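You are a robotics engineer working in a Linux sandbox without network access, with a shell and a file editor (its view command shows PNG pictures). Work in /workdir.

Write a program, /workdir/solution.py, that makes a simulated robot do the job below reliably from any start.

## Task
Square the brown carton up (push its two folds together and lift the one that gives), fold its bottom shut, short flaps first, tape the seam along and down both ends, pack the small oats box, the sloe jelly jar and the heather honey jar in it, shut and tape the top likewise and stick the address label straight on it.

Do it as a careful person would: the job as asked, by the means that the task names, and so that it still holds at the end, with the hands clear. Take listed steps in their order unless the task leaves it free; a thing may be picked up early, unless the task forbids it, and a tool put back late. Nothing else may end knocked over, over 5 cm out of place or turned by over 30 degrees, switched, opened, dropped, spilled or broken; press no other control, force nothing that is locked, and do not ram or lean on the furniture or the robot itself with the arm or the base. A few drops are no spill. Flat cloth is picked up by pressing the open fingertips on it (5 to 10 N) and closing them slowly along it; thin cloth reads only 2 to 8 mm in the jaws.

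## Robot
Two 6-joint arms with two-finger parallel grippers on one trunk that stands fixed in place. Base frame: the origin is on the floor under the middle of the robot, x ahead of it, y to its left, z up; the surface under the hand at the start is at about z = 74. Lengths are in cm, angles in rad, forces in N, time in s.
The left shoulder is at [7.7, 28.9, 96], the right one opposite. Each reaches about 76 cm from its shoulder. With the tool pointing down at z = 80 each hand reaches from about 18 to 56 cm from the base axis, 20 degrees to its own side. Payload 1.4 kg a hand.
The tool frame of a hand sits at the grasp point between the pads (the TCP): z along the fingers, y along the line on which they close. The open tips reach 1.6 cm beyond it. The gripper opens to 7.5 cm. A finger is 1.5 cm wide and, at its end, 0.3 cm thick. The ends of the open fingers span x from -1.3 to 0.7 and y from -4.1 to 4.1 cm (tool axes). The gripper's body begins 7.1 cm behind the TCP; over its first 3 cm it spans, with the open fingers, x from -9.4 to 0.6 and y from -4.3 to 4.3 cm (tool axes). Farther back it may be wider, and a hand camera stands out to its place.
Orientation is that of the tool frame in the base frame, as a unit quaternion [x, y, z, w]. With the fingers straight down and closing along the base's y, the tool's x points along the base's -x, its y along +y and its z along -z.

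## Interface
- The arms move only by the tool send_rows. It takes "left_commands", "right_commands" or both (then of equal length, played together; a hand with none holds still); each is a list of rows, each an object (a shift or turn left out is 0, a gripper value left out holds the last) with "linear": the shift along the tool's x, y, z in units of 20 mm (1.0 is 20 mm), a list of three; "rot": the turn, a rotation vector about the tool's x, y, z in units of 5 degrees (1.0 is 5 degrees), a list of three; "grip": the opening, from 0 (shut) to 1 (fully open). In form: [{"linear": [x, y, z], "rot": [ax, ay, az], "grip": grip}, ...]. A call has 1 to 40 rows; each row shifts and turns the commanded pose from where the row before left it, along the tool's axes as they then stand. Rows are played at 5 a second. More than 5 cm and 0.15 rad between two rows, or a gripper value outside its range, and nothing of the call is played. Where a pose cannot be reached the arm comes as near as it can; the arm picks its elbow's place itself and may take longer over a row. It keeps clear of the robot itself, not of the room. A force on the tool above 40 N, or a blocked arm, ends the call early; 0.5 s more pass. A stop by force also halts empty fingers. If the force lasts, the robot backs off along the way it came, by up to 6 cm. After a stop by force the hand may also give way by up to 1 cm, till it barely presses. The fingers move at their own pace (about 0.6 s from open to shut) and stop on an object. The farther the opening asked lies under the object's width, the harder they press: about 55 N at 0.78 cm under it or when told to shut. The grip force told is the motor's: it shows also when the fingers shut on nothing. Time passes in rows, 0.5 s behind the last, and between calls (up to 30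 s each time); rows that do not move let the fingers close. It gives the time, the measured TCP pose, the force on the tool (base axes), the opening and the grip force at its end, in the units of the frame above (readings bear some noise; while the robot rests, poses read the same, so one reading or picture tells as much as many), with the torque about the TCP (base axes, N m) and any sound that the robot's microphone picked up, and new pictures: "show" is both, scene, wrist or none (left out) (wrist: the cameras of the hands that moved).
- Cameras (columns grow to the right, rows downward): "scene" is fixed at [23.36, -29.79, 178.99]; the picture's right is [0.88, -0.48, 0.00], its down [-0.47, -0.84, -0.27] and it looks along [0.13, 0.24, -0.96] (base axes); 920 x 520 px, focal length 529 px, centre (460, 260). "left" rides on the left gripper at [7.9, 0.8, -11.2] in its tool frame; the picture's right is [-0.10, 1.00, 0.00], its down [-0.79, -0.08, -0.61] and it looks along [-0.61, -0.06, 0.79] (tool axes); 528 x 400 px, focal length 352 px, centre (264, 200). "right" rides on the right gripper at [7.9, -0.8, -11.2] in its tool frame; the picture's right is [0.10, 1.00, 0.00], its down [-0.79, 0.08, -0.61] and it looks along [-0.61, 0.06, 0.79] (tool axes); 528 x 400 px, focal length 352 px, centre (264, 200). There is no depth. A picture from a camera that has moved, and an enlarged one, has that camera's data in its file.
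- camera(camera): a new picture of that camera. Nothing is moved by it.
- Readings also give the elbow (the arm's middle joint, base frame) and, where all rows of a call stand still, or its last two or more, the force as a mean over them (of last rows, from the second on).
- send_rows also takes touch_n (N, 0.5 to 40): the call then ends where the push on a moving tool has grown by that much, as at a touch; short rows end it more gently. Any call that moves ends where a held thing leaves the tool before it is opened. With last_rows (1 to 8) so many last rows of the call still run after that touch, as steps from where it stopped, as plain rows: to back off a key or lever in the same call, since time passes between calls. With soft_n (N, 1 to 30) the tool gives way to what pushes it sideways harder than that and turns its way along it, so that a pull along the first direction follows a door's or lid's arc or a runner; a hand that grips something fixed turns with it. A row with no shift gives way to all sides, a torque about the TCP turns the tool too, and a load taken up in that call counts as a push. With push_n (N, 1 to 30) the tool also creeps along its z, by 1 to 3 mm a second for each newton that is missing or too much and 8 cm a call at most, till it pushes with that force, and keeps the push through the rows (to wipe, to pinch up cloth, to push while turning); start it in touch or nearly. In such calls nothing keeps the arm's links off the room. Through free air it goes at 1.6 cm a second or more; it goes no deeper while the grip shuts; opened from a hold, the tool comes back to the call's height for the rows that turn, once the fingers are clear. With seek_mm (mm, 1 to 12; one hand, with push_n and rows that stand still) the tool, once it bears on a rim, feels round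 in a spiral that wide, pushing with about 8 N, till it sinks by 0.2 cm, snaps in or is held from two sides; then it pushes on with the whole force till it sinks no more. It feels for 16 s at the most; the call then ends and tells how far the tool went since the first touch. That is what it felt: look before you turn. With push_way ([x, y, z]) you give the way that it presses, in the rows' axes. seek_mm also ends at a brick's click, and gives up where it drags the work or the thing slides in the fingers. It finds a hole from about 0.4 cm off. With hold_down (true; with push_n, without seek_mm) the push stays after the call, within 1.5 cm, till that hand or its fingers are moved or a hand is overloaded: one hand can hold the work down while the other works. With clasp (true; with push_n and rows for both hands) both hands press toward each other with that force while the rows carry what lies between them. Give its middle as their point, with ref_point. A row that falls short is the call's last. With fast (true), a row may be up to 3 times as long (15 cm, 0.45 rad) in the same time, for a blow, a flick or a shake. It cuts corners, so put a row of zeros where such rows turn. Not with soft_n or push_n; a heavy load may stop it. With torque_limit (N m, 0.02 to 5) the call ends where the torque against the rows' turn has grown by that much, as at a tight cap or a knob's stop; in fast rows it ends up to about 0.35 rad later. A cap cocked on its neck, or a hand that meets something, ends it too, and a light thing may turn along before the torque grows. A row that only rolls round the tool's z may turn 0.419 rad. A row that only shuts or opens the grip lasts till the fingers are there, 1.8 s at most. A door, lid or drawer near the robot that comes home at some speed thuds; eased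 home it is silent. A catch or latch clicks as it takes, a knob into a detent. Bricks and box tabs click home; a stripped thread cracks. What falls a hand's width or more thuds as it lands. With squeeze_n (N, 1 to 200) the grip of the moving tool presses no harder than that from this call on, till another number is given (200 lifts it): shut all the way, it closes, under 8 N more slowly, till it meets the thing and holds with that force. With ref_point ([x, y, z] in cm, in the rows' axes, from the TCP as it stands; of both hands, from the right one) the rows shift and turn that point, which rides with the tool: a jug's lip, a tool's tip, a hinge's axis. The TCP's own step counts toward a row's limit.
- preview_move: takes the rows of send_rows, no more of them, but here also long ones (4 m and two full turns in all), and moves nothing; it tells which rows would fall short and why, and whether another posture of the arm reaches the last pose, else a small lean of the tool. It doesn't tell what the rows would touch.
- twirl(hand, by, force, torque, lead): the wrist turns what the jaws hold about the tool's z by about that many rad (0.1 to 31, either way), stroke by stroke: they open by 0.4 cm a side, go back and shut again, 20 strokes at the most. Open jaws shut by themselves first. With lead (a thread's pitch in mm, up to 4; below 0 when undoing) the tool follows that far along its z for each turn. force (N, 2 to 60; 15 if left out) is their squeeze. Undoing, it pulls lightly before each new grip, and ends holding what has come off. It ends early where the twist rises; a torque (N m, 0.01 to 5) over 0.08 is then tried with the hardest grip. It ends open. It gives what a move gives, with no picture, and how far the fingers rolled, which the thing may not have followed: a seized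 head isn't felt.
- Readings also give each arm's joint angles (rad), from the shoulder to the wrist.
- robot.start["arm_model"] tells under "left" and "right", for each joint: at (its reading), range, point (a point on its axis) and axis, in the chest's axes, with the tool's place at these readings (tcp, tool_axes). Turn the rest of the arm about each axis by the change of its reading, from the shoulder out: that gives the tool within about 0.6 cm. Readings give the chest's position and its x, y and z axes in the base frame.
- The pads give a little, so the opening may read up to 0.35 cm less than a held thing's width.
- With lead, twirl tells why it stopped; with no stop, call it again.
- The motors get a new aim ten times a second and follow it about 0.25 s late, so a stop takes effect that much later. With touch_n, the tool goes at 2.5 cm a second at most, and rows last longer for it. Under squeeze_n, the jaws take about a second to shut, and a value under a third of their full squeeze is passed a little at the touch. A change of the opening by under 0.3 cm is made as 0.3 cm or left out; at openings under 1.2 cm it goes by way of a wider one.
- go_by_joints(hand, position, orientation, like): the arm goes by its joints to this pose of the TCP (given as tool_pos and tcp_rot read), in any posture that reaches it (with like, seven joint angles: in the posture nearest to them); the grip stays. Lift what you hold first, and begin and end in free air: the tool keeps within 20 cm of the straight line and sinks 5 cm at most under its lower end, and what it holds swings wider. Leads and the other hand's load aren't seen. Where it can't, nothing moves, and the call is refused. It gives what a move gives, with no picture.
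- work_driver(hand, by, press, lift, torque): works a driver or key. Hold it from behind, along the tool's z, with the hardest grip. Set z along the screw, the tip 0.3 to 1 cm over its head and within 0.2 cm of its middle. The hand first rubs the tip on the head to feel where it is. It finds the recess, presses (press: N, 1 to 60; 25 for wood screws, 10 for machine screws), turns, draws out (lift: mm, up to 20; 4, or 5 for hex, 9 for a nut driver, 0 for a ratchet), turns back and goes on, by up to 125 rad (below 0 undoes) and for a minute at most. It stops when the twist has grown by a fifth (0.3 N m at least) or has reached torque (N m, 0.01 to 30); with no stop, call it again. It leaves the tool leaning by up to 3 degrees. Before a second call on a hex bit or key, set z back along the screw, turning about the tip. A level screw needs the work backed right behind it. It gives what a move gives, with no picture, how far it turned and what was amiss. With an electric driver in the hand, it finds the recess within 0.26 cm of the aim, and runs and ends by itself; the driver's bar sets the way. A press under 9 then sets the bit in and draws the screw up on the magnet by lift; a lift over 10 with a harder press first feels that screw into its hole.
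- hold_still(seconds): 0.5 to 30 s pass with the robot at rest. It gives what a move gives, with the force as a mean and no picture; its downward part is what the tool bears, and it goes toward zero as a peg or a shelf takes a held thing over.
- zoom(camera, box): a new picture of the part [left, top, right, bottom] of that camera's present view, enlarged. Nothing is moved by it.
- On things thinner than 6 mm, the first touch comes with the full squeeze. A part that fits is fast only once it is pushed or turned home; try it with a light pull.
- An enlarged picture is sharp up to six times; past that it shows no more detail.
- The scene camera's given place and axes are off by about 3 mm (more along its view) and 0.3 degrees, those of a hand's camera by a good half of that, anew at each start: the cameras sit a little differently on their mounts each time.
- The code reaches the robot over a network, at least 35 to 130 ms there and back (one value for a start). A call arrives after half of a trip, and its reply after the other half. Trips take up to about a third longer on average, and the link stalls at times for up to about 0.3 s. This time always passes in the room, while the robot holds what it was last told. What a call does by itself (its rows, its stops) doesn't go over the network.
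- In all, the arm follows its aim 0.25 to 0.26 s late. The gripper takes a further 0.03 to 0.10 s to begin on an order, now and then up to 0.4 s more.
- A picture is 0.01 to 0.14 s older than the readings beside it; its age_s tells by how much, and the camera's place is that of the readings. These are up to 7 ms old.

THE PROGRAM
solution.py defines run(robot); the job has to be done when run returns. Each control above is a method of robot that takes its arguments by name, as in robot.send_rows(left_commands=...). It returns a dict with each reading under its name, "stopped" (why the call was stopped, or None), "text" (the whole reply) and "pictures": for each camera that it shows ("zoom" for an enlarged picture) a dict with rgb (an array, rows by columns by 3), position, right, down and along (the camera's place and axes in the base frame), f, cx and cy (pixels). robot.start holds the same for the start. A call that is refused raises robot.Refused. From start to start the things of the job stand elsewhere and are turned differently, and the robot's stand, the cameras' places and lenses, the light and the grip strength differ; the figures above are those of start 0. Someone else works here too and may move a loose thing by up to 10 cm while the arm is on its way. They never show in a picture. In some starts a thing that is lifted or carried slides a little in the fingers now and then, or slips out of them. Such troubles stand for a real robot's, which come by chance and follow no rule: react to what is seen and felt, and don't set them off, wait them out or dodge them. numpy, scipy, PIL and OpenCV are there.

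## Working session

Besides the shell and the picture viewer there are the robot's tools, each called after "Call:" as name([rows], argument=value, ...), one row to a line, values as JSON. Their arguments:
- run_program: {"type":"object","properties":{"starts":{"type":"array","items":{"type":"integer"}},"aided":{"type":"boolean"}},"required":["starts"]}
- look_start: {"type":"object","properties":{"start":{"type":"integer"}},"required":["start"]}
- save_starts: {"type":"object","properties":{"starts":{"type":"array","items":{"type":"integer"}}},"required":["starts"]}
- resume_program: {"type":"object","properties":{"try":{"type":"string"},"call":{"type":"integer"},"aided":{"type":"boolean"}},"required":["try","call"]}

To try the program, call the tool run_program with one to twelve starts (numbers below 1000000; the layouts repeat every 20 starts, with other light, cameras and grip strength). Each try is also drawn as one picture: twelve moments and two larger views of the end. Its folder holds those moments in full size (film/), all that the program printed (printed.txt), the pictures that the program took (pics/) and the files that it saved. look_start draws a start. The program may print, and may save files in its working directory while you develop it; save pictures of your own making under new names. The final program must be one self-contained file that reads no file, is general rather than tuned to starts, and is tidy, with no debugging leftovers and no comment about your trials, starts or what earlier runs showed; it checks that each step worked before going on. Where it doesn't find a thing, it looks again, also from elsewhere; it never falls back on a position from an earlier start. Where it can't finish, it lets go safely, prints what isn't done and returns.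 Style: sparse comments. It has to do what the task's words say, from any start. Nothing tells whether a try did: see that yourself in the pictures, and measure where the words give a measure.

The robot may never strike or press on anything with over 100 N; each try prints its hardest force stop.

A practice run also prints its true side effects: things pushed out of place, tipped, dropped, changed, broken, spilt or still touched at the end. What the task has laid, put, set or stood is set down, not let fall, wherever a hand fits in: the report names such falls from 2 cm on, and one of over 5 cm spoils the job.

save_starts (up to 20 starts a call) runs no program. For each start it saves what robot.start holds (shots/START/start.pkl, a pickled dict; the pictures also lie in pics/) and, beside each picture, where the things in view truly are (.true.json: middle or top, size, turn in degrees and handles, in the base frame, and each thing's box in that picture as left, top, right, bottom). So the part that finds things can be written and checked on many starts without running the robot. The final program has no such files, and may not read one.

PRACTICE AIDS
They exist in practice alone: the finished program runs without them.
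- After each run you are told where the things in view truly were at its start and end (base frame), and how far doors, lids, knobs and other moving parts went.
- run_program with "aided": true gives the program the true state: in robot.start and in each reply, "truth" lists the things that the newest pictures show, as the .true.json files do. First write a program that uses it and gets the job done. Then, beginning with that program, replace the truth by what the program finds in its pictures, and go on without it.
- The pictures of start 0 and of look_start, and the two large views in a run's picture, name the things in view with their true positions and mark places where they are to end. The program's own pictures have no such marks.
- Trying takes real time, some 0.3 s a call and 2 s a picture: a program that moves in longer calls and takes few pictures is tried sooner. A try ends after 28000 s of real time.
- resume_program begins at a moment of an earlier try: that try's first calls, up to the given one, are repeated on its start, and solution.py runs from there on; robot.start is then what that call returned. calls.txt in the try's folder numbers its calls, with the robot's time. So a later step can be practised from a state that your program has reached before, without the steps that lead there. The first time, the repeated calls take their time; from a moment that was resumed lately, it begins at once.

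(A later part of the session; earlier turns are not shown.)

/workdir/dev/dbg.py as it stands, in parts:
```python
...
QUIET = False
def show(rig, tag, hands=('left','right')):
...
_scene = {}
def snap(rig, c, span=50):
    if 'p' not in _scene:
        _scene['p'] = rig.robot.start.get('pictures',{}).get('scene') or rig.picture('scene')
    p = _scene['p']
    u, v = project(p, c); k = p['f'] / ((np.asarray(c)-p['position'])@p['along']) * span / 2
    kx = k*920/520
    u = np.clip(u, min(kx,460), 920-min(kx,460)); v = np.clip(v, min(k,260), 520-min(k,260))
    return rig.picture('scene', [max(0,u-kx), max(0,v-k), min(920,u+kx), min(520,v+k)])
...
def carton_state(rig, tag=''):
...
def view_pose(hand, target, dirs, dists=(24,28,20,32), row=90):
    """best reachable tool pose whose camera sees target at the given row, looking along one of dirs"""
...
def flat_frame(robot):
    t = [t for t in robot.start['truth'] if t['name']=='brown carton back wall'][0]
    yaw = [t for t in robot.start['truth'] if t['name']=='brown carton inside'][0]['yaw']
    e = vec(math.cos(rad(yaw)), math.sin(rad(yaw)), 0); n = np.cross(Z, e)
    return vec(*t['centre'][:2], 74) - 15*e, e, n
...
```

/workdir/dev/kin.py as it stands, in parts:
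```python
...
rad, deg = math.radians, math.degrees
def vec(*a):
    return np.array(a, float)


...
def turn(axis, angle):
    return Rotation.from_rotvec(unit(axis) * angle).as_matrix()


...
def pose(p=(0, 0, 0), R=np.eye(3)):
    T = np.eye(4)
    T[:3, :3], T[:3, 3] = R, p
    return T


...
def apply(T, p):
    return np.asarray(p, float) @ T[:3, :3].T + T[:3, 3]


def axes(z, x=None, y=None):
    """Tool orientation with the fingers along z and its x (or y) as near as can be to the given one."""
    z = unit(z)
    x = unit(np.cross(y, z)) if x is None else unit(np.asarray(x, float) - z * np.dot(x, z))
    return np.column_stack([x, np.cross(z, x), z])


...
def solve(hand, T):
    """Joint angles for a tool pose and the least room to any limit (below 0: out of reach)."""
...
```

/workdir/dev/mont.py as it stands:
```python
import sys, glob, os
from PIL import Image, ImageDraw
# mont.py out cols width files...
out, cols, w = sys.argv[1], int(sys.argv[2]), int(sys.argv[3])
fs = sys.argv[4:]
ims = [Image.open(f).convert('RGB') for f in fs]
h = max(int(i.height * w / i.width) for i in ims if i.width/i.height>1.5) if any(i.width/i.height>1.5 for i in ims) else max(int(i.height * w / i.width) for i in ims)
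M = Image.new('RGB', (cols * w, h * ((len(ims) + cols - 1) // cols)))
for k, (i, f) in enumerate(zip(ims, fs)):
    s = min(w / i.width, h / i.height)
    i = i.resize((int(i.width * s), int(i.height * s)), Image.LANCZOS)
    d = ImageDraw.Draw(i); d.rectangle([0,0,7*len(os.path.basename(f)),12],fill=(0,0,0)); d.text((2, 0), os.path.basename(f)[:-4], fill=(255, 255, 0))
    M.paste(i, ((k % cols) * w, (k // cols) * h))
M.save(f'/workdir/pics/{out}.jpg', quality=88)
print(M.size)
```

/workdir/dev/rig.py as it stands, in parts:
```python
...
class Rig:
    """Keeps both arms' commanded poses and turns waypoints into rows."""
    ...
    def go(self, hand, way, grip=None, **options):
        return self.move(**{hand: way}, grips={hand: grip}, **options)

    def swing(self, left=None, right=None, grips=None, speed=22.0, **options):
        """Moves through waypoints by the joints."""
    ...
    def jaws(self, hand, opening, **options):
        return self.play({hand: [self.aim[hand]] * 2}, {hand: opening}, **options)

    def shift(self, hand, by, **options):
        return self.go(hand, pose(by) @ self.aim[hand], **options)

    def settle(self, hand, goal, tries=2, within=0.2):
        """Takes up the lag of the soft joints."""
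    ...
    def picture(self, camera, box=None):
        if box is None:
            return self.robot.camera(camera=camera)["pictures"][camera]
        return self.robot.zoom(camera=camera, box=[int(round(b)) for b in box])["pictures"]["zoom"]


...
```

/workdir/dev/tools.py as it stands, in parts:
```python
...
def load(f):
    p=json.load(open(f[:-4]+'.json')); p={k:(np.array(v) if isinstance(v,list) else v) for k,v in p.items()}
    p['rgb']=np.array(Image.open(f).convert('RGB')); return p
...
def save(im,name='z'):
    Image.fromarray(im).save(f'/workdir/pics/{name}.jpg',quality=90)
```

```bash
cd /workdir/dev; cat e3.py mock.py tools.py p.sh m.sh build.sh; ls ../runs; cat ../shots/0/pics/000_scene.true.json
```

```text
def open_up(rig, c, e, n):
    Lf, Rf = c - 11*e, c + 26*e
    RL = best_roll('left', Lf, -Z*math.cos(rad(40)) + e*math.sin(rad(40)), e)
    tilt, h = 30, 0.65
    RR = axes(-Z*math.cos(rad(tilt)) + unit(-e+0.3*n)*math.sin(rad(tilt)), y=-e)
    rig.swing(left=tip(Lf-1.5*e+8*Z, RL), right=tip(Rf+2*e+6*Z, RR), grips={'left':0,'right':0})
    rig.move(left=[tip(Lf-1.5*e+2*Z, RL),tip(Lf-1.5*e-0.8*Z, RL)], right=[tip(Rf+2*e+2*Z, RR),tip(Rf+2*e-0.8*Z, RR)], speed=8)
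    z0 = apply(rig.at('right'),TIP)[2]-74
    G = tip(Rf+2*e+(z0+h)*Z, RR); rig.move(left=tip(Lf+0.3*e-0.6*Z, RL), right=pose(0.7*Z)@G, speed=4); rig.settle('right',G,3,0.1)
    rig.shift('right',-2.5*e, speed=3)
    P = rig.at('right'); PL = rig.at('left')
    ls, rs = [], []
    for a,F,s in ((2,18,0),(6,18,0),(12,16,0),(25,10,0),(45,6,0),(60,5,4),(75,4,8),(90,3,10)):
        d = 15*(e*(math.cos(rad(a))-math.cos(rad(2))) + Z*(math.sin(rad(a))-math.sin(rad(2))))
        dia = unit(22*e + 15*(e*math.cos(rad(a))+Z*math.sin(rad(a))))
        rs.append(loaded('right',pose(d+s*e)@P,-F*dia)); ls.append(loaded('left',pose(s*e)@PL,F*e*0.8-(3 if a<50 else 0)*Z))
    rig.move(left=ls, right=rs, speed=6, spin=0.3)
    return RL, RR
def state(rig):
    rig.picture('scene'); carton_state(rig)
    T = {t['name']:t for t in rig._truth}
    if QUIET: return vec(40,-26,74), vec(0,-1,0), X, 60
    w = T['brown carton back wall']; yaw = T['brown carton inside']['yaw']; th = 180-w['now']
    e = vec(math.cos(rad(yaw)), math.sin(rad(yaw)), 0); n = np.cross(Z, e)
    return vec(*w['centre'][:2], 74) - 15*e*math.cos(rad(th)), e, n, th
def run(robot):
    rig = Rig(robot)
    c, e, n = flat_frame(robot)
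    RL, RR = open_up(rig, c, e, n); show(rig,'open')
    for amax in (90, 135, 155, 172):
        c, e, n, th = state(rig)
        B, A = c+11*e, c-11*e
        arc = lambda a, r=14.6, out=0.3: tip(B + 0.35*Z + r*(e*math.cos(rad(a)) + Z*math.sin(rad(a))) + out*(e*math.sin(rad(a)) - Z*math.cos(rad(a))), RR)
        if amax > 90:
            rig.move(left=[tip(A-2*e+3*Z,RL),tip(A-1*e-0.5*Z,RL),tip(A-0.2*e-0.5*Z,RL)], right=[pose(5*Z)@arc(th,14,3),arc(th,13.5,2),arc(th,13.5,1)], speed=10)
            rig.move(right=[arc(a,13.5) for a in np.linspace(th,112,6)], speed=10)
            rig.move(left=[tip(A-6*e+1*Z,RL),tip(A-14*e+12*Z,RL)], right=[arc(114,13.5)]*2, speed=10); state(rig)
            rig.move(right=[arc(a,13) for a in np.linspace(114,amax,6)], speed=8); show(rig,'max'); state(rig)
            snap(rig, c+5*Z, 50)
        rig.move(right=[arc(a,13.5) for a in np.linspace(amax,80,6)]+[pose(9*e)@arc(80)], speed=10); print('released from', amax)
        snap(rig, c+5*Z, 50)
    state(rig)
"""Kinematic dry run of solution.py: only checks reach and row limits."""
import sys, pickle, json, numpy as np, importlib.util, os
from scipy.spatial.transform import Rotation
spec = importlib.util.spec_from_file_location('sol', '/workdir/solution.py'); sol = importlib.util.module_from_spec(spec); spec.loader.exec_module(sol)
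class Mock:
    class Refused(Exception): pass
    def __init__(s, n, start=None):
        s.start = pickle.load(open(f'/workdir/shots/{n}/start.pkl','rb'))
        T = {}
        for c in ['scene','left','right']:
            for t in json.load(open(f'/workdir/shots/{n}/pics/000_{c}.true.json'))['things']: T[t['name']] = t
        s.start['truth'] = list(T.values())
        if start: s.start.update(start)
        s.T = {h: sol.pose(s.start[h+'_tool_pos'], Rotation.from_quat(s.start[h+'_tcp_rot']).as_matrix()) for h in sol.SIDE}
        s.t = 0; s.n = 0; s.w = {h: s.start[h+'_width'] for h in sol.SIDE}
    def reply(s):
        r = dict(s.start); r['time'] = s.t; r['text'] = ''; r['stopped'] = None
        for h in sol.SIDE:
            r[h+'_tool_pos'] = s.T[h][:3,3].tolist(); r[h+'_tcp_rot'] = Rotation.from_matrix(s.T[h][:3,:3]).as_quat().tolist(); r[h+'_width'] = s.w[h]
        r['pictures'] = dict(s.start['pictures']); r['pictures']['zoom'] = r['pictures']['scene']
        return r
    def send_rows(s, left_commands=None, right_commands=None, **o):
        s.n += 1
        for h, rows in (('left', left_commands), ('right', right_commands)):
            if not rows: continue
            assert len(rows) <= 40
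            worst = (9, None)
            for r in rows:
                l, a = np.array(r.get('linear',[0,0,0]))*2, np.array(r.get('rot',[0,0,0]))*np.radians(5)
                assert np.linalg.norm(l) <= 5.001 and np.linalg.norm(a) <= 0.1501, (l, a)
                s.T[h] = s.T[h] @ sol.pose(l, Rotation.from_rotvec(a).as_matrix())
                if 'grip' in r: s.w[h] = r['grip']*7.5
                q, room = sol.solve(h, s.T[h])
                if room < worst[0]: worst = (room, q, s.T[h][:3,3])
            if worst[0] < 0.04: print('MOCK call', s.n, h, 'room %.2f' % worst[0], np.round(worst[1],2), np.round(worst[2],1))
        s.t += len(left_commands or right_commands)/5 + 0.6
        return s.reply()
    def camera(s, **k): s.n += 1; return s.reply()
    zoom = hold_still = camera
if __name__ == '__main__':
    os.chdir('/tmp'); sol.QUIET = True
    start = pickle.load(open(sys.argv[2],'rb')) if len(sys.argv) > 2 else None
    m = Mock(int(sys.argv[1]), start); sol.run(m); print('mock time', round(m.t), 'calls', m.n)
import json, glob, os, sys
exec(open('/workdir/dev/kin.py').read()+open('/workdir/dev/rig.py').read())
from PIL import Image
np.set_printoptions(precision=2, suppress=True, linewidth=160)
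def load(f):
    p=json.load(open(f[:-4]+'.json')); p={k:(np.array(v) if isinstance(v,list) else v) for k,v in p.items()}
    p['rgb']=np.array(Image.open(f).convert('RGB')); return p
def latest():
    return sorted(glob.glob('/workdir/runs/*'),key=lambda s:int(os.path.basename(s).split('_')[0]))[-1]
def ortho(p,T,ur,vr,k=20,grid=2):
    us=np.arange(ur[0],ur[1],1/k); vs=np.arange(vr[1],vr[0],-1/k)
    U,V=np.meshgrid(us,vs)
    uv=project(p,apply(T,np.stack([U,V,0*U],-1))).astype(np.float32)-0.5
    im=cv2.remap(p['rgb'],uv[...,0],uv[...,1],cv2.INTER_CUBIC)
    if grid:
        o=im.copy()
        for u in np.arange(math.ceil(ur[0]/grid)*grid,ur[1],grid):
            x=int(round((u-ur[0])*k)); cv2.line(o,(x,0),(x,o.shape[0]),(0,255,0),1); cv2.putText(im,f'{u:g}',(x+2,12),0,0.4,(255,255,0));cv2.putText(o,f'{u:g}',(x+2,12),0,0.4,(255,255,0))
        for v in np.arange(math.ceil(vr[0]/grid)*grid,vr[1],grid):
            y=int(round((vr[1]-v)*k)); cv2.line(o,(0,y),(o.shape[1],y),(0,255,0),1); cv2.putText(im,f'{v:g}',(2,y-2),0,0.4,(255,255,0));cv2.putText(o,f'{v:g}',(2,y-2),0,0.4,(255,255,0))
        im=cv2.addWeighted(im,0.7,o,0.3,0)
    return im
def save(im,name='z'):
    Image.fromarray(im).save(f'/workdir/pics/{name}.jpg',quality=90)
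#!/bin/bash
R=${RUN:-$(ls -d /workdir/runs/* | sort -V | tail -1)}
cut -c1-${2:-260} $R/printed.txt | head -${1:-100}
#!/bin/bash
# m.sh cols width [glob-pattern [slice]] : montage of the latest run's pictures
R=${RUN:-$(ls -d /workdir/runs/* | sort -V | tail -1)}
cd $R/pics
F=$(ls ${3:-*.png} | grep -v '^000_' | sort -V | sed -n "${4:-1,\$}p")
python3 /workdir/dev/mont.py z $1 $2 $F
#!/bin/bash
# usage: build.sh part1.py part2.py ... -> ../solution.py
cd /workdir/dev
cat "$@" > ../solution.py
python3 -m py_compile ../solution.py && echo built
002_start8
003_start8
004_start11
005_start13
006_start13
007_start0
008_start0
009_start0
010_start0
{"time_s": 0.0, "things": [{"name": "brown carton", "centre": [39.6, -16.6, 74.2], "size": [22.0, 10.1, 0.4], "yaw": -102.0, "tilt": 0, "foot_top_z": [74.0, 74.3]}, {"name": "small oats box", "centre": [27.4, 16.5, 75.8], "size": [9.0, 5.0, 3.6], "yaw": 49.0, "tilt": 0, "foot_top_z": [74.0, 77.6], "box": [353, 175, 390, 224]}, {"name": "brown carton inside", "top": [35.2, -15.6, 81.8], "size": [20.8, 13.8], "yaw": -102.0}, {"name": "sloe jelly jar", "centre": [29.7, 4.3, 77.1], "size": [5.2, 5.2, 6.2], "yaw": 36.0, "tilt": 0, "foot_top_z": [74.0, 80.2], "box": [394, 226, 422, 257]}, {"name": "heather honey jar", "centre": [37.1, 23.5, 77.1], "size": [5.2, 5.2, 6.2], "yaw": -93.0, "tilt": 0, "foot_top_z": [74.0, 80.2]}, {"name": "address label", "centre": [51.0, 15.4, 81.5], "size": [7.6, 11.4, 0.0], "yaw": -59.0, "tilt": 0, "foot_top_z": [81.4, 81.6], "box": [445, 112, 502, 172]}, {"name": "brown carton left bottom flap", "centre": [32.0, -11.3, 74.8], "handles": [[28.6, -13.0, 74.9]], "moves": "turns", "axis": [-0.22, -0.98, 0.03], "pivot": [35.8, -12.1, 74.8], "now": 0.0, "shut_open": [90.0, 0.0], "box": [439, 287, 484, 344]}, {"name":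 "brown carton front bottom flap", "centre": [30.9, -14.6, 74.2], "handles": [[28.8, -10.5, 74.2]], "moves": "turns", "axis": [0.22, 0.98, 0.0], "pivot": [34.6, -15.5, 74.2], "now": 0.0, "shut_open": [90.0, 0.0], "box": [437, 315, 482, 348]}, {"name": "brown carton left wall", "centre": [40.3, -13.1, 74.8], "moves": "turns", "axis": [-0.98, 0.22, 0.0], "pivot": [38.7, -20.5, 74.9], "now": 2.0, "shut_open": [90.0, 0.0], "box": [474, 258, 530, 334]}, {"name": "brown carton left top flap", "centre": [48.6, -15.0, 74.8], "handles": [[51.5, -15.6, 74.8]], "moves": "turns", "axis": [0.22, 0.98, -0.03], "pivot": [44.9, -14.1, 74.8], "now": 0.0, "shut_open": [90.0, 0.0], "box": [509, 243, 566, 320]}, {"name": "brown carton back bottom flap", "centre": [27.7, -29.3, 75.1], "handles": [[24.0, -32.1, 75.1]], "moves": "turns", "axis": [-0.22, -0.98, 0.0], "pivot": [31.4, -30.1, 75.1], "now": 0.0, "shut_open": [90.0, 0.0], "box": [446, 337, 517, 460]}, {"name": "brown carton front top flap", "centre": [48.2, -18.5, 74.2], "handles": [[51.1, -19.1, 74.2]], "moves": "turns", "axis": [-0.22, -0.98, 0.0], "pivot": [44.5, -17.7, 74.2], "now": 0.0, "shut_open": [90.0, 0.0], "box": [531, 244, 568, 322]}, {"name": "label feeder", "centre": [53.2, 16.7, 77.7], "size": [12.0, 11.8, 7.5], "yaw": -59.0, "tilt": 0, "foot_top_z": [74.0, 81.5], "box": [442, 98, 517, 173]}, {"name": "brown carton back wall", "centre": [36.3, -31.2, 75.1], "moves": "turns", "axis": [-0.98, 0.22, 0.0], "pivot": [34.0, -41.9, 74.9], "now": 178.0, "shut_open": [90.0, 0.0], "box": [482, 320, 570, 450]}, {"name": "brown carton back top flap", "centre": [45.0, -33.1, 75.1], "handles": [[47.9, -33.8, 75.1]], "moves": "turns", "axis": [0.22, 0.98, 0.0], "pivot": [41.3, -32.3, 75.1], "now": 0.0, "shut_open": [90.0, 0.0], "box":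 [533, 311, 607, 431]}]}
```

View /workdir/start0/pics/000_scene.png

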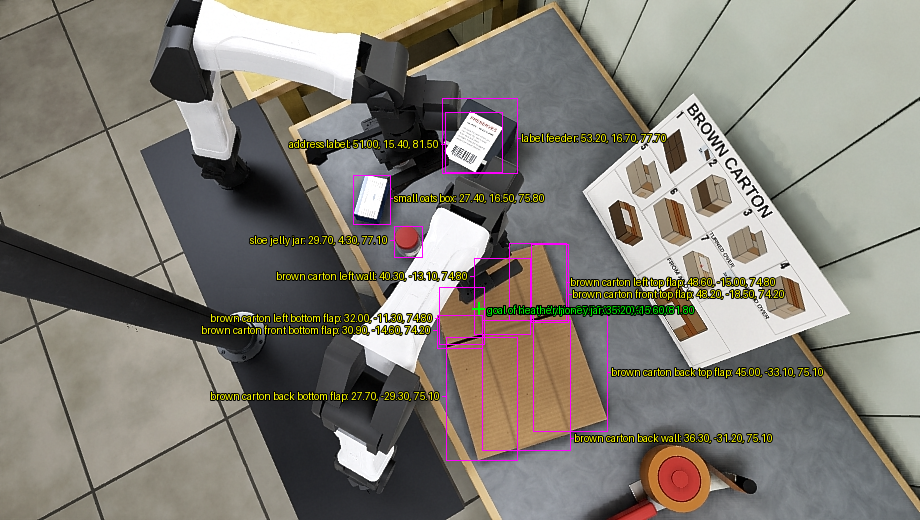

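```bash
cd /workdir/dev; cat > s1.py <<'EOF'
exec(open('tools.py').read())
import itertools
guns=[]
for s in range(20):
    T={}
    for c in ['scene','left','right']:
        for t in json.load(open(f'/workdir/shots/{s}/pics/000_{c}.true.json'))['things']: T[t['name']]=t
    g=T.get('red tape gun')
    if g: guns.append((s,g))
print(guns[0])
def grasp(alpha,sx,u0):
    z=vec(math.sin(rad(alpha)),0,-math.cos(rad(alpha)))
    return pose((u0,0,-0.8),axes(z,x=sx*X))
ROLLER=vec(22.9,-3.35,0)
def gun_at(P,t,psi):
    u=-Z*math.cos(psi)-t*math.sin(psi); v=-t*math.cos(psi)+Z*math.sin(psi)
    R=np.column_stack([u,v,np.cross(u,v)])
    return pose(P-R@ROLLER,R)
def sweep(c,t,H):
    L=12.3
    return [gun_at(c+a*t+(H+dz)*Z,t,rad(p)) for a,dz,p in [(-L-2,-5,-8),(-L,-5,-8),(-L,0,-8),(-L+1,1.2,0),(-5,1.2,25),(3,1.2,50),(L-1,1.2,60),(L,-6,60),(L,-6,30)]]
for sx in (-1,1):
  for alpha in (-20,0,20,40):
    G=grasp(alpha,sx,1 if sx<0 else 5)
    pk=[]
    for s,g in guns:
        h=g['handles'][0] if 'handles' in g else g['centre']
        pk.append(solve('right',pose(h,turn(Z,rad(g['yaw'])))@G)[1])
    res=[]
    for az in range(0,360,15):
        t=vec(math.cos(rad(az)),math.sin(rad(az)),0)
        for x in range(34,62,6):
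            for y in range(-44,10,8):
                c=vec(x,y,0)
                r=[min(solve('right',T@G)[1] for T in sweep(c,t,H)) for H in (91.5,84.5)]
                res.append((round(min(r),2),az,x,y,np.round(r,2).tolist()))
    res.sort(reverse=True)
    print(sx,alpha,'pick',np.round(np.sort(pk)[[0,1,3,len(pk)//2,-1]],2),res[:4])
EOF
time python3 s1.py
```

```text
(5, {'name': 'red tape gun', 'centre': [39.6, -64.5, 76.9], 'size': [30.7, 12.5, 5.8], 'yaw': 15.0, 'tilt': 0, 'foot_top_z': [74.0, 79.8], 'handles': [[31.0, -68.5, 76.9]]})
-1 -20 pick [-0.5  -0.3   0.51  0.15  0.51] [(np.float64(-0.8), 75, 40, -44, [-0.8, -0.8]), (np.float64(-0.82), 105, 52, -28, [-0.82, -0.82]), (np.float64(-0.82), 105, 46, -28, [-0.82, -0.82]), (np.float64(-0.82), 90, 46, -36, [-0.82, -0.82])]
-1 0 pick [-0.06 -0.04  0.94  0.51  0.94] [(np.float64(-1.08), 195, 46, 4, [-1.08, -1.08]), (np.float64(-1.08), 195, 40, 4, [-1.08, -1.08]), (np.float64(-1.08), 180, 52, 4, [-1.08, -1.08]), (np.float64(-1.08), 180, 52, -4, [-1.08, -1.08])]
-1 20 pick [0.14 0.33 0.83 0.79 0.83] [(np.float64(-0.27), 120, 34, -44, [-0.27, -0.14]), (np.float64(-0.39), 180, 40, 4, [-0.39, -0.39]), (np.float64(-0.43), 165, 46, -4, [-0.43, -0.43]), (np.float64(-0.43), 135, 52, -28, [-0.43, -0.43])]
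-1 40 pick [0.22 0.56 0.72 0.64 0.72] [(-0.48, 180, 34, -12, [-0.48, -0.34]), (np.float64(-0.49), 120, 34, -44, [-0.49, -0.26]), (-0.51, 150, 40, -28, [-0.51, -0.4]), (np.float64(-0.55), 180, 34, 4, [-0.55, -0.55])]
1 -20 pick [-0.54 -0.27  0.02 -0.16  0.02] [(np.float64(0.12), 120, 58, 4, [0.3, 0.12]), (np.float64(0.06), 135, 58, 4, [0.25, 0.06]), (np.float64(0.03), 120, 58, -4, [0.23, 0.03]), (np.float64(-0.05), 135, 52, 4, [0.17, -0.05])]
1 0 pick [-0.42  0.03  0.16  0.08  0.16] [(np.float64(0.54), 105, 58, -12, [0.76, 0.54]), (np.float64(0.52), 120, 58, -4, [0.7, 0.52]), (0.51, 120, 52, 4, [0.51, 0.56]), (np.float64(0.47), 90, 58, -28, [0.65, 0.47])]
1 20 pick [-0.33  0.11  0.26  0.2   0.26] [(np.float64(0.61), 135, 46, -4, [0.61, 0.61]), (np.float64(0.6), 120, 52, -12, [0.6, 0.6]), (np.float64(0.59), 135, 46, 4, [0.59, 0.59]), (np.float64(0.59), 105, 58, -20, [0.59, 0.59])]
1 40 pick [-0.32  0.13  0.34  0.2   0.34] [(np.float64(0.33), 135, 40, -4, [0.33, 0.33]), (0.33, 120, 46, -12, [0.33, 0.33]), (np.float64(0.33), 105, 46, -28, [0.33, 0.33]), (np.float64(0.32), 90, 46, -36, [0.32, 0.32])]
real	0m8.060s
user	0m8.153s
sys	0m0.036s
```

```bash
cd /workdir; head -12 runs/010_start0/calls.txt | cut -c1-200; ls runs/010_start0; cd dev; python3 - <<'EOF'
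import json,pickle,glob
for s in range(20):
    for c in ['scene','left','right']:
        for t in json.load(open(f'/workdir/shots/{s}/pics/000_{c}.true.json'))['things']:
            if 'gun' in t['name']: print(s,c,t)
for f in sorted(glob.glob('/workdir/runs/*/log.pkl')):
    L=pickle.load(open(f,'rb'))
    for l in L:
        g=[t for t in l['truth'] if 'gun' in t['name']]
        if g: print(f,g[0]); break
print(pickle.load(open('/workdir/shots/5/start.pkl','rb')).keys())
EOF
ls /workdir/pics
```

```text
1 2.6 s send_rows
2 4.5 s send_rows
3 5.7 s send_rows
4 6.5 s send_rows
5 7.3 s send_rows
6 8.2 s send_rows
7 9.8 s send_rows
8 16.1 s send_rows
9 16.2 s camera
10 19.0 s send_rows
11 19.1 s zoom
12 19.3 s camera
calls.txt
film
film.png
log.pkl
pics
printed.txt
solution.py
5 scene {'name': 'red tape gun', 'centre': [39.6, -64.5, 76.9], 'size': [30.7, 12.5, 5.8], 'yaw': 15.0, 'tilt': 0, 'foot_top_z': [74.0, 79.8], 'handles': [[31.0, -68.5, 76.9]], 'box': [624, 61, 719, 144]}
5 left {'name': 'red tape gun', 'centre': [39.6, -64.5, 76.9], 'size': [30.7, 12.5, 5.8], 'yaw': 15.0, 'tilt': 0, 'foot_top_z': [74.0, 79.8], 'handles': [[31.0, -68.5, 76.9]]}
5 right {'name': 'red tape gun', 'centre': [39.6, -64.5, 76.9], 'size': [30.7, 12.5, 5.8], 'yaw': 15.0, 'tilt': 0, 'foot_top_z': [74.0, 79.8], 'handles': [[31.0, -68.5, 76.9]]}
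9 scene {'name': 'red tape gun', 'centre': [47.8, -62.5, 76.9], 'size': [30.7, 12.5, 5.8], 'yaw': 31.0, 'tilt': 0, 'foot_top_z': [74.0, 79.8], 'handles': [[40.7, -68.8, 76.9]], 'box': [570, 75, 686, 147]}
9 left {'name': 'red tape gun', 'centre': [47.8, -62.5, 76.9], 'size': [30.7, 12.5, 5.8], 'yaw': 31.0, 'tilt': 0, 'foot_top_z': [74.0, 79.8], 'handles': [[40.7, -68.8, 76.9]]}
9 right {'name': 'red tape gun', 'centre': [47.8, -62.5, 76.9], 'size': [30.7, 12.5, 5.8], 'yaw': 31.0, 'tilt': 0, 'foot_top_z': [74.0, 79.8], 'handles': [[40.7, -68.8, 76.9]], 'box': [0, 192, 16, 287]}
11 scene {'name': 'red tape gun', 'centre': [43.7, -40.9, 76.9], 'size': [30.7, 12.5, 5.8], 'yaw': 12.0, 'tilt': 0, 'foot_top_z': [74.0, 79.8], 'handles': [[34.9, -44.6, 76.9]], 'box': [489, 400, 630, 514]}
11 left {'name': 'red tape gun', 'centre': [43.7, -40.9, 76.9], 'size': [30.7, 12.5, 5.8], 'yaw': 12.0, 'tilt': 0, 'foot_top_z': [74.0, 79.8], 'handles': [[34.9, -44.6, 76.9]]}
11 right {'name': 'red tape gun', 'centre': [43.7, -40.9, 76.9], 'size': [30.7, 12.5, 5.8], 'yaw': 12.0, 'tilt': 0, 'foot_top_z': [74.0, 79.8], 'handles': [[34.9, -44.6, 76.9]], 'box': [0, 145, 46, 258]}
17 scene {'name': 'red tape gun', 'centre': [44.7, -68.1, 76.9], 'size': [30.7, 12.5, 5.8], 'yaw': 10.0, 'tilt': 0, 'foot_top_z': [74.0, 79.8], 'handles': [[35.8, -71.4, 76.9]], 'box': [562, 64, 674, 153]}
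17 left {'name': 'red tape gun', 'centre': [44.7, -68.1, 76.9], 'size': [30.7, 12.5, 5.8], 'yaw': 10.0, 'tilt': 0, 'foot_top_z': [74.0, 79.8], 'handles': [[35.8, -71.4, 76.9]]}
17 right {'name': 'red tape gun', 'centre': [44.7, -68.1, 76.9], 'size': [30.7, 12.5, 5.8], 'yaw': 10.0, 'tilt': 0, 'foot_top_z': [74.0, 79.8], 'handles': [[35.8, -71.4, 76.9]]}
/workdir/runs/006_start13/log.pkl {'name': 'red tape gun', 'centre': [44.7, -60.5, 76.9], 'size': [30.7, 12.5, 5.8], 'yaw': 11.0, 'tilt': 0, 'foot_top_z': [74.0, 79.8], 'handles': [[35.8, -63.9, 76.9]]}
/workdir/runs/007_start0/log.pkl {'name': 'red tape gun', 'centre': [47.3, -58.9, 76.9], 'size': [30.7, 12.5, 5.8], 'yaw': -5.0, 'tilt': 0, 'foot_top_z': [74.0, 79.8], 'handles': [[37.8, -59.8, 76.9]]}
/workdir/runs/008_start0/log.pkl {'name': 'red tape gun', 'centre': [47.3, -58.9, 76.9], 'size': [30.7, 12.5, 5.8], 'yaw': -5.0, 'tilt': 0, 'foot_top_z': [74.0, 79.8], 'handles': [[37.8, -59.8, 76.9]]}
/workdir/runs/009_start0/log.pkl {'name': 'red tape gun', 'centre': [47.3, -58.9, 76.9], 'size': [30.7, 12.5, 5.8], 'yaw': -5.0, 'tilt': 0, 'foot_top_z': [74.0, 79.8], 'handles': [[37.8, -59.8, 76.9]]}
/workdir/runs/010_start0/log.pkl {'name': 'red tape gun', 'centre': [47.3, -58.9, 76.9], 'size': [30.7, 12.5, 5.8], 'yaw': -5.0, 'tilt': 0, 'foot_top_z': [74.0, 79.8], 'handles': [[37.8, -59.8, 76.9]]}
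dict_keys(['stopped', 'text', 'time', 'left_tool_pos', 'left_tcp_rot', 'left_contact_force', 'left_ft_torque', 'left_width', 'left_grip_force', 'left_joint angles', 'left_elbow', 'right_tool_pos', 'right_tcp_rot', 'right_contact_force', 'right_ft_torque', 'right_width', 'right_grip_force', 'right_joint angles', 'right_elbow', 'chest position', 'chest axes', 'pictures', 'arm_model'])
m0.png
m12.png
m16.png
m4.png
m8.png
z.jpg
z.png
```

```bash
cd /workdir/dev; cat >> dbg.py <<'EOF'

RESUME = None
class Counting:
    def __init__(s, robot, n=0):
        s.r, s.n, s.start, s.Refused = robot, n, robot.start, robot.Refused
    def __getattr__(s, name):
        f = getattr(s.r, name)
        def g(**k):
            out = f(**k); s.n += 1
            return out
        return g
def begin(robot):
    rig = Rig(Counting(robot, RESUME['n'] if RESUME else 0))
    if RESUME:
        rig.aim = RESUME['aim']; rig.last = RESUME['last']; _scene.update(RESUME['scene'])
    return rig, (RESUME['state'] if RESUME else None)
def ck(rig, name, state=None):
    if QUIET: return
    sc = {'p': {k:v for k,v in _scene['p'].items() if k!='rgb'}} if 'p' in _scene else {}
    pickle.dump({'n':rig.robot.n,'aim':rig.aim,'last':{k:v for k,v in rig.last.items() if k!='pictures'},'state':state,'scene':sc,'name':name}, open(f'ck_{name}.pkl','wb'))
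    print(f'-- ck {name} call {rig.robot.n}')
def thing(rig, name):
    for t in (getattr(rig,'_truth',None) or []) + (rig.robot.start.get('truth') or []):
        if t['name'] == name: return t
def others(rig, skip=('brown carton','small oats','sloe','heather','label feeder')):
    if QUIET: return
    for t in rig._truth:
        if not t['name'].startswith(skip): print('     ', {k:v for k,v in t.items() if k not in ('box',)})
EOF
cat > res.py <<'EOF'
import sys,glob,pickle,base64
run=glob.glob('/workdir/runs/%03d_*'%int(sys.argv[1]))[0]
b=open(f'{run}/ck_{sys.argv[2]}.pkl','rb').read()
open('/workdir/dev/resume.py','w').write(f"import base64\nRESUME = pickle.loads(base64.b64decode({base64.b64encode(b)!r}))\n")
print(run.split('/')[-1], 'call', pickle.loads(b)['n'])
EOF
cat > e4.py <<'EOF'

ROLLER=vec(22.9,-3.35,0)
def gun_at(P,t,psi):
    u=-Z*math.cos(psi)-t*math.sin(psi); v=-t*math.cos(psi)+Z*math.sin(psi)
    R=np.column_stack([u,v,np.cross(u,v)])
    return pose(P-R@ROLLER,R)
def grasp(alpha,u0,w0=-0.9):
    z=vec(math.sin(rad(alpha)),0,-math.cos(rad(alpha)))
    return pose((u0,0,w0),axes(z,x=X))
def run(robot):
    rig, st = begin(robot)
    c, e, n = flat_frame(robot)
    Gun = pose((35.8,-63.9,76.9), turn(Z, rad(11)))
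    G = grasp(15, 4.5)
    rig.swing(right=pose(12*Z)@Gun@G, left=view_pose('left', c+8*e+6*Z, [vec(0.2,-1,-0.5),vec(0,-1,-0.7),vec(0.4,-1,-0.7)], (32,36)), grips={'right':6,'left':0})
    rig.settle('right', pose(12*Z)@Gun@G); show(rig,'above'); rig.picture('right')
    rig.shift('right', -12*Z, speed=8); rig.settle('right', Gun@G); show(rig,'down'); rig.picture('right')
    rig.jaws('right', 0); show(rig,'shut'); snap(rig, apply(Gun,vec(8,0,0)), 45); others(rig); rig.picture('right')
    rig.shift('right', 12*Z, speed=8); show(rig,'lift'); snap(rig, apply(Gun,vec(8,0,12)), 45); others(rig)
    t = -e
    P = c + 20*e + 2.5*Z
    rig.swing(right=[pose(22*Z)@Gun@G, gun_at(P+8*Z,t,rad(30))@G]); show(rig,'upright'); snap(rig, P+10*Z, 45); others(rig); rig.picture('left')
    ck(rig,'up',(c,e,n,G,P,t))
    for k in range(2):
        rig.go('right', gun_at(P-3*Z,t,rad(30))@G, speed=4); show(rig,'press')
        break
    rig.picture('left'); others(rig)
    rig.shift('right', 8*t, speed=5); show(rig,'drag'); rig.picture('left'); others(rig)
    rig.shift('right', 6*t, speed=5); show(rig,'drag'); rig.picture('left'); others(rig); snap(rig, P+8*t, 35)
    ck(rig,'laid',(c,e,n,G,P,t))
    rig.shift('right', 6*Z+2*t, speed=5); show(rig,'up'); rig.picture('left'); others(rig); snap(rig, P+8*t, 35); carton_state(rig)
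EOF
./build.sh kin.py rig.py dbg.py e4.py && python3 mock.py 13
```

```text
built
MOCK call 1 right room 0.03 [-0.93  0.65  1.42  0.95  1.34  2.03] [ 40.2 -63.   88. ]
MOCK call 3 right room 0.03 [-0.93  0.83  1.57  0.62  1.34  2.03] [ 40.2 -63.   77.5]
MOCK call 5 right room 0.03 [-0.93  0.86  1.58  0.58  1.34  2.03] [ 40.2 -63.   76. ]
MOCK call 8 right room 0.03 [-0.93  0.83  1.57  0.62  1.34  2.03] [ 40.2 -63.   77.5]
MOCK call 10 right room 0.03 [-0.93  0.64  1.27  1.11  1.34  2.03] [ 40.5 -63.4  92.4]
mock time 27 calls 22
```

Call:
run_program(starts=[13], aided=true)

```text
start 13: the program ran to its end; ended at 31 s after 24 calls; force stops 0; side effects: parcel gun is still touched; picture: runs/011_start13/film.png
truly, at the start (base frame, cm): small oats box middle [33.7, 13.1, 75.8], turned -134.0 degrees; brown carton inside top [35.1, -20.0, 81.8], turned -86.0 degrees; sloe jelly jar middle [42.3, 0.0, 77.1], turned -162.0 degrees; heather honey jar middle [56.8, 4.0, 77.1], turned 83.0 degrees; address label middle [50.6, 17.5, 81.5], turned -91.0 degrees; brown carton left bottom flap middle [30.8, -16.8, 74.8], turned to 0.0 degrees (shut 90.0, open 0.0); brown carton front bottom flap middle [30.7, -20.3, 74.2], turned to 0.0 degrees (shut 90.0, open 0.0); brown carton left wall middle [39.3, -16.2, 74.8], turned to 2.0 degrees (shut 90.0, open 0.0); brown carton back bottom flap middle [31.6, -35.3, 75.1], turned to 0.0 degrees (shut 90.0, open 0.0); brown carton back wall middle [40.5, -34.7, 75.1], turned to 178.0 degrees (shut 90.0, open 0.0); brown carton left top flap middle [47.8, -15.7, 74.8], turned to 0.0 degrees (shut 90.0, open 0.0); brown carton front top flap middle [48.4, -19.2, 74.2], turned to 0.0 degrees (shut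 90.0, open 0.0); brown carton back top flap middle [49.3, -34.1, 75.1], turned to 0.0 degrees (shut 90.0, open 0.0); label feeder middle [53.2, 17.4, 77.7], turned -91.0 degrees; carton leaflet middle [74.1, -27.2, 87.3], turned -85.0 degrees
truly, at the end (base frame, cm): brown carton middle [39.5, -19.7, 74.2], turned -86.0 degrees; small oats box middle [33.7, 13.1, 75.8], turned -134.0 degrees; brown carton inside top [35.1, -20.0, 81.8], turned -86.0 degrees; sloe jelly jar middle [42.3, 0.0, 77.1], turned -162.0 degrees; heather honey jar middle [56.8, 4.0, 77.1], turned 83.0 degrees; address label middle [50.6, 17.5, 81.5], turned -91.0 degrees; red tape gun middle [38.4, -21.9, 91.6], turned -86.0 degrees; brown carton left wall middle [39.3, -16.2, 74.8], turned to 2.0 degrees (shut 90.0, open 0.0); brown carton left top flap middle [47.8, -15.7, 74.8], turned to 0.0 degrees (shut 90.0, open 0.0); brown carton left bottom flap middle [30.8, -16.8, 74.8], turned to 0.0 degrees (shut 90.0, open 0.0); brown carton front top flap middle [48.4, -19.2, 74.2], turned to 0.0 degrees (shut 90.0, open 0.0); brown carton front bottom flap middle [30.7, -20.3, 74.2], turned to 0.0 degrees (shut 90.0, open 0.0); brown carton back wall middle [40.5, -34.7, 75.1], turned to 178.0 degrees (shut 90.0, open 0.0); brown carton back bottom flap middle [31.6, -35.3, 75.1], turned to 0.0 degrees (shut 90.0, open 0.0); brown carton back top flap middle [49.3, -34.1, 75.1], turned to 0.0 degrees (shut 90.0, open 0.0); label feeder middle [53.2, 17.4, 77.7], turned -91.0 degrees
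truly, parts that move: brown carton left bottom flap turns from 90 (shut) to 0 (open) degrees: 0 at the start, 0 to 0 on the way, 0 at the end; brown carton front bottom flap turns from 90 (shut) to 0 (open) degrees: 0 at the start, 0 to 0 on the way, 0 at the end; brown carton left wall turns from 90 (shut) to 0 (open) degrees: 2 at the start, 2 to 2 on the way, 2 at the end; brown carton back bottom flap turns from 90 (shut) to 0 (open) degrees: 0 at the start, 0 to 0 on the way, 0 at the end; brown carton back wall turns from 90 (shut) to 0 (open) degrees: 178 at the start, 178 to 178 on the way, 178 at the end; brown carton left top flap turns from 90 (shut) to 0 (open) degrees: 0 at the start, 0 to 0 on the way, 0 at the end; brown carton front top flap turns from 90 (shut) to 0 (open) degrees: 0 at the start, 0 to 0 on the way, 0 at the end; brown carton back top flap turns from 90 (shut) to 0 (open) degrees: 0 at the start, 0 to 0 on the way, 0 at the end
     {'name': 'red tape gun', 'centre': [39.0, -36.9, 95.6], 'size': [30.7, 12.5, 5.8], 'yaw': -92.0, 'tilt': 86, 'foot_top_z': [79.0, 112.3], 'handles': [[38.9, -31.0, 103.1]]}
-- ck up call 14
[24.0] press | l [ 38.6 -11.8  91.3] e[-0.1  0.4  0.3] r0.6 F[-2  2 -1] w0.00 | r [ 42.3 -33.5  93.3] e[ 1.  -0.1  2.2] r4.6 F[0 0 4] w2.19
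      {'name': 'address label', 'centre': [50.6, 17.5, 81.5], 'size': [7.6, 11.4, 0.0], 'yaw': -91.0, 'tilt': 0, 'foot_top_z': [81.4, 81.6]}
      {'name': 'red tape gun', 'centre': [41.6, -37.6, 90.8], 'size': [30.7, 12.5, 5.8], 'yaw': -73.0, 'tilt': 98, 'foot_top_z': [74.3, 107.3], 'handles': [[40.1, -31.2, 97.7]]}
      {'name': 'carton leaflet', 'centre': [74.1, -27.2, 87.3], 'size': [42.0, 19.3, 26.5], 'yaw': -85.0, 'tilt': 0, 'foot_top_z': [74.0, 100.5]}
[26.2] drag | l [ 38.6 -11.8  91.3] e[-0.1  0.4  0.3] r0.6 F[-2  2  0] w0.00 | r [ 41.4 -26.1  93.4] e[ 0.7 -0.7  2.3] r5.5 F[-2 -2  4] w2.19
      {'name': 'address label', 'centre': [50.6, 17.5, 81.5], 'size': [7.6, 11.4, 0.0], 'yaw': -91.0, 'tilt': 0, 'foot_top_z': [81.4, 81.6]}
      {'name': 'red tape gun', 'centre': [40.7, -30.5, 90.9], 'size': [30.7, 12.5, 5.8], 'yaw': -75.0, 'tilt': 97, 'foot_top_z': [74.5, 107.3], 'handles': [[39.4, -23.9, 97.6]]}
      {'name': 'carton leaflet', 'centre': [74.1, -27.2, 87.3], 'size': [42.0, 19.3, 26.5], 'yaw': -85.0, 'tilt': 0, 'foot_top_z': [74.0, 100.5]}
[28.1] drag | l [ 38.6 -11.8  91.3] e[-0.1  0.4  0.3] r0.6 F[-1  3  0] w0.00 | r [ 41.2 -19.8  93.7] e[ 0.8 -0.5  2.6] r5.3 F[-1 -2  5] w2.19
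      {'name': 'address label', 'centre': [50.6, 17.5, 81.5], 'size': [7.6, 11.4, 0.0], 'yaw': -91.0, 'tilt': 0, 'foot_top_z': [81.4, 81.6]}
      {'name': 'red tape gun', 'centre': [40.5, -24.3, 91.1], 'size': [30.7, 12.5, 5.8], 'yaw': -74.0, 'tilt': 98, 'foot_top_z': [74.6, 107.6], 'handles': [[39.1, -17.8, 97.9]]}
-- ck laid call 21
[30.4] up | l [ 38.6 -11.8  91.3] e[-0.1  0.4  0.3] r0.6 F[-1  2  0] w0.00 | r [ 39.4 -17.7  94.5] e[-0.8 -0.3 -2.6] r4.8 F[ 0  0 -7] w2.19
      {'name': 'address label', 'centre': [50.6, 17.5, 81.5], 'size': [7.6, 11.4, 0.0], 'yaw': -91.0, 'tilt': 0, 'foot_top_z': [81.4, 81.6]}
      {'name': 'red tape gun', 'centre': [38.4, -21.9, 91.6], 'size': [30.7, 12.5, 5.8], 'yaw': -86.0, 'tilt': 88, 'foot_top_z': [75.2, 107.9], 'handles': [[37.9, -15.4, 98.5]]}
   truth:  front[39.5, -19.7, 74.2] yaw-86.0 tilt0 gun[38.4, -21.9, 91.6] yaw-86.0 tilt88 lw=2.0 lTf=0.0 lBf=0.0 fTf=0.0 fBf=0.0 kw=178.0 kBf=0.0 kTf=0.0
```

```bash
cd /workdir/dev; ./p.sh 14 230; ./m.sh 4 460
```

```text
[6.4] above | l [ 38.5 -11.8  91.3] e[-0.2  0.4  0.3] r0.7 F[-2  3  0] w0.00 | r [ 40.3 -62.9  88. ] e[-0.1  0.4  0.2] r1.1 F[-1  3  0] w6.00
[9.4] down | l [ 38.5 -11.8  91.3] e[-0.2  0.4  0.3] r0.5 F[-2  1  0] w0.00 | r [ 40.3 -63.   75.9] e[ 0.3 -0.3  0.6] r1.1 F[ 2 -2  0] w6.00
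[10.9] shut | l [ 38.5 -11.8  91.3] e[-0.1  0.4  0.3] r0.5 F[-2  1  1] w0.00 | r [ 40.2 -63.1  75.8] e[ 0.2 -0.4  0.5] r0.9 F[0 0 1] w2.19
      {'name': 'address label', 'centre': [50.6, 17.5, 81.5], 'size': [7.6, 11.4, 0.0], 'yaw': -91.0, 'tilt': 0, 'foot_top_z': [81.4, 81.6]}
      {'name': 'red tape gun', 'centre': [44.6, -60.4, 76.9], 'size': [30.7, 12.5, 5.8], 'yaw': 11.0, 'tilt': 0, 'foot_top_z': [74.0, 79.8], 'handles': [[35.8, -63.9, 76.9]]}
[13.3] lift | l [ 38.6 -11.8  91.3] e[-0.1  0.4  0.3] r0.5 F[-2  1  0] w0.00 | r [ 38.7 -62.   84.4] e[-1.3  0.8 -2.8] r5.2 F[ 0  0 -6] w2.19
      {'name': 'address label', 'centre': [50.6, 17.5, 81.5], 'size': [7.6, 11.4, 0.0], 'yaw': -91.0, 'tilt': 0, 'foot_top_z': [81.4, 81.6]}
      {'name': 'red tape gun', 'centre': [43.1, -59.4, 85.0], 'size': [30.7, 12.5, 5.8], 'yaw': 11.0, 'tilt': 6, 'foot_top_z': [80.5, 89.5], 'handles': [[34.3, -62.9, 85.6]]}
[20.4] upright | l [ 38.6 -11.8  91.3] e[-0.1  0.4  0.3] r0.6 F[-2  1  0] w0.00 | r [ 40.2 -33.1  98.7] e[-1.1  0.3 -3.4] r7.6 F[ 1 -2 -2] w2.19
      {'name': 'address label', 'centre': [50.6, 17.5, 81.5], 'size': [7.6, 11.4, 0.0], 'yaw': -91.0, 'tilt': 0, 'foot_top_z': [81.4, 81.6]}
      {'name': 'red tape gun', 'centre': [39.0, -36.9, 95.6], 'size': [30.7, 12.5, 5.8], 'yaw': -92.0, 'tilt': 86, 'foot_top_z': [79.0, 112.3], 'handles': [[38.9, -31.0, 103.1]]}
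-- ck up call 14
[24.0] press | l [ 38.6 -11.8  91.3] e[-0.1  0.4  0.3] r0.6 F[-2  2 -1] w0.00 | r [ 42.3 -33.5  93.3] e[ 1.  -0.1  2.2] r4.6 F[0 0 4] w2.19
      {'name': 'address label', 'centre': [50.6, 17.5, 81.5], 'size': [7.6, 11.4, 0.0], 'yaw': -91.0, 'tilt': 0, 'foot_top_z': [81.4, 81.6]}
(1840, 1040)
```

View /workdir/pics/z.jpg

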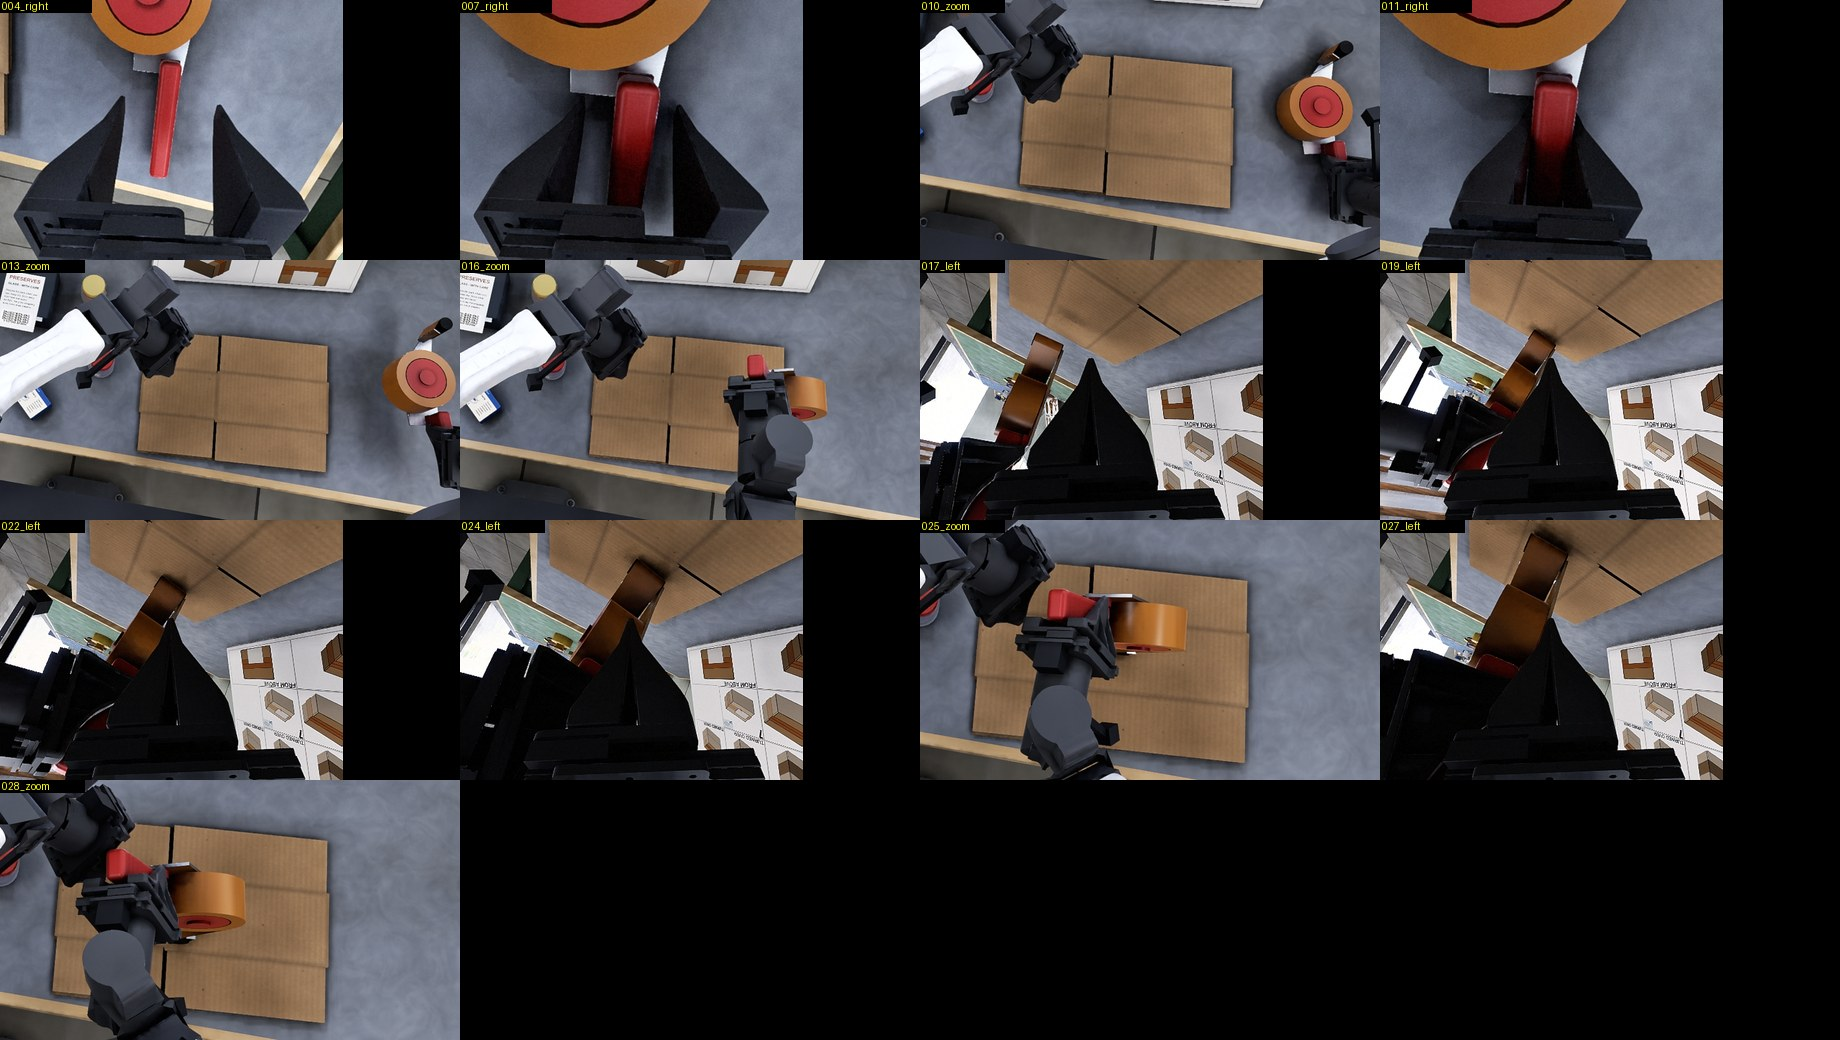

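```bash
cd /workdir/dev; python3 - <<'EOF'
from PIL import Image
R='/workdir/runs/011_start13/pics/'
ims=[]
for f,b in (('017_left',(130,80,280,230)),('019_left',(190,70,340,220)),('024_left',(220,30,370,180)),('027_left',(190,0,340,150))):
    ims.append(Image.open(R+f+'.png').crop(b).rotate(180).resize((450,450),Image.LANCZOS).point(lambda v:255*(v/255)**0.7))
W=Image.new('RGB',(1800,450))
for i,m in enumerate(ims): W.paste(m,(450*i,0))
W.save('/workdir/pics/z.jpg',quality=92)
EOF
```

```text
(no output)
```

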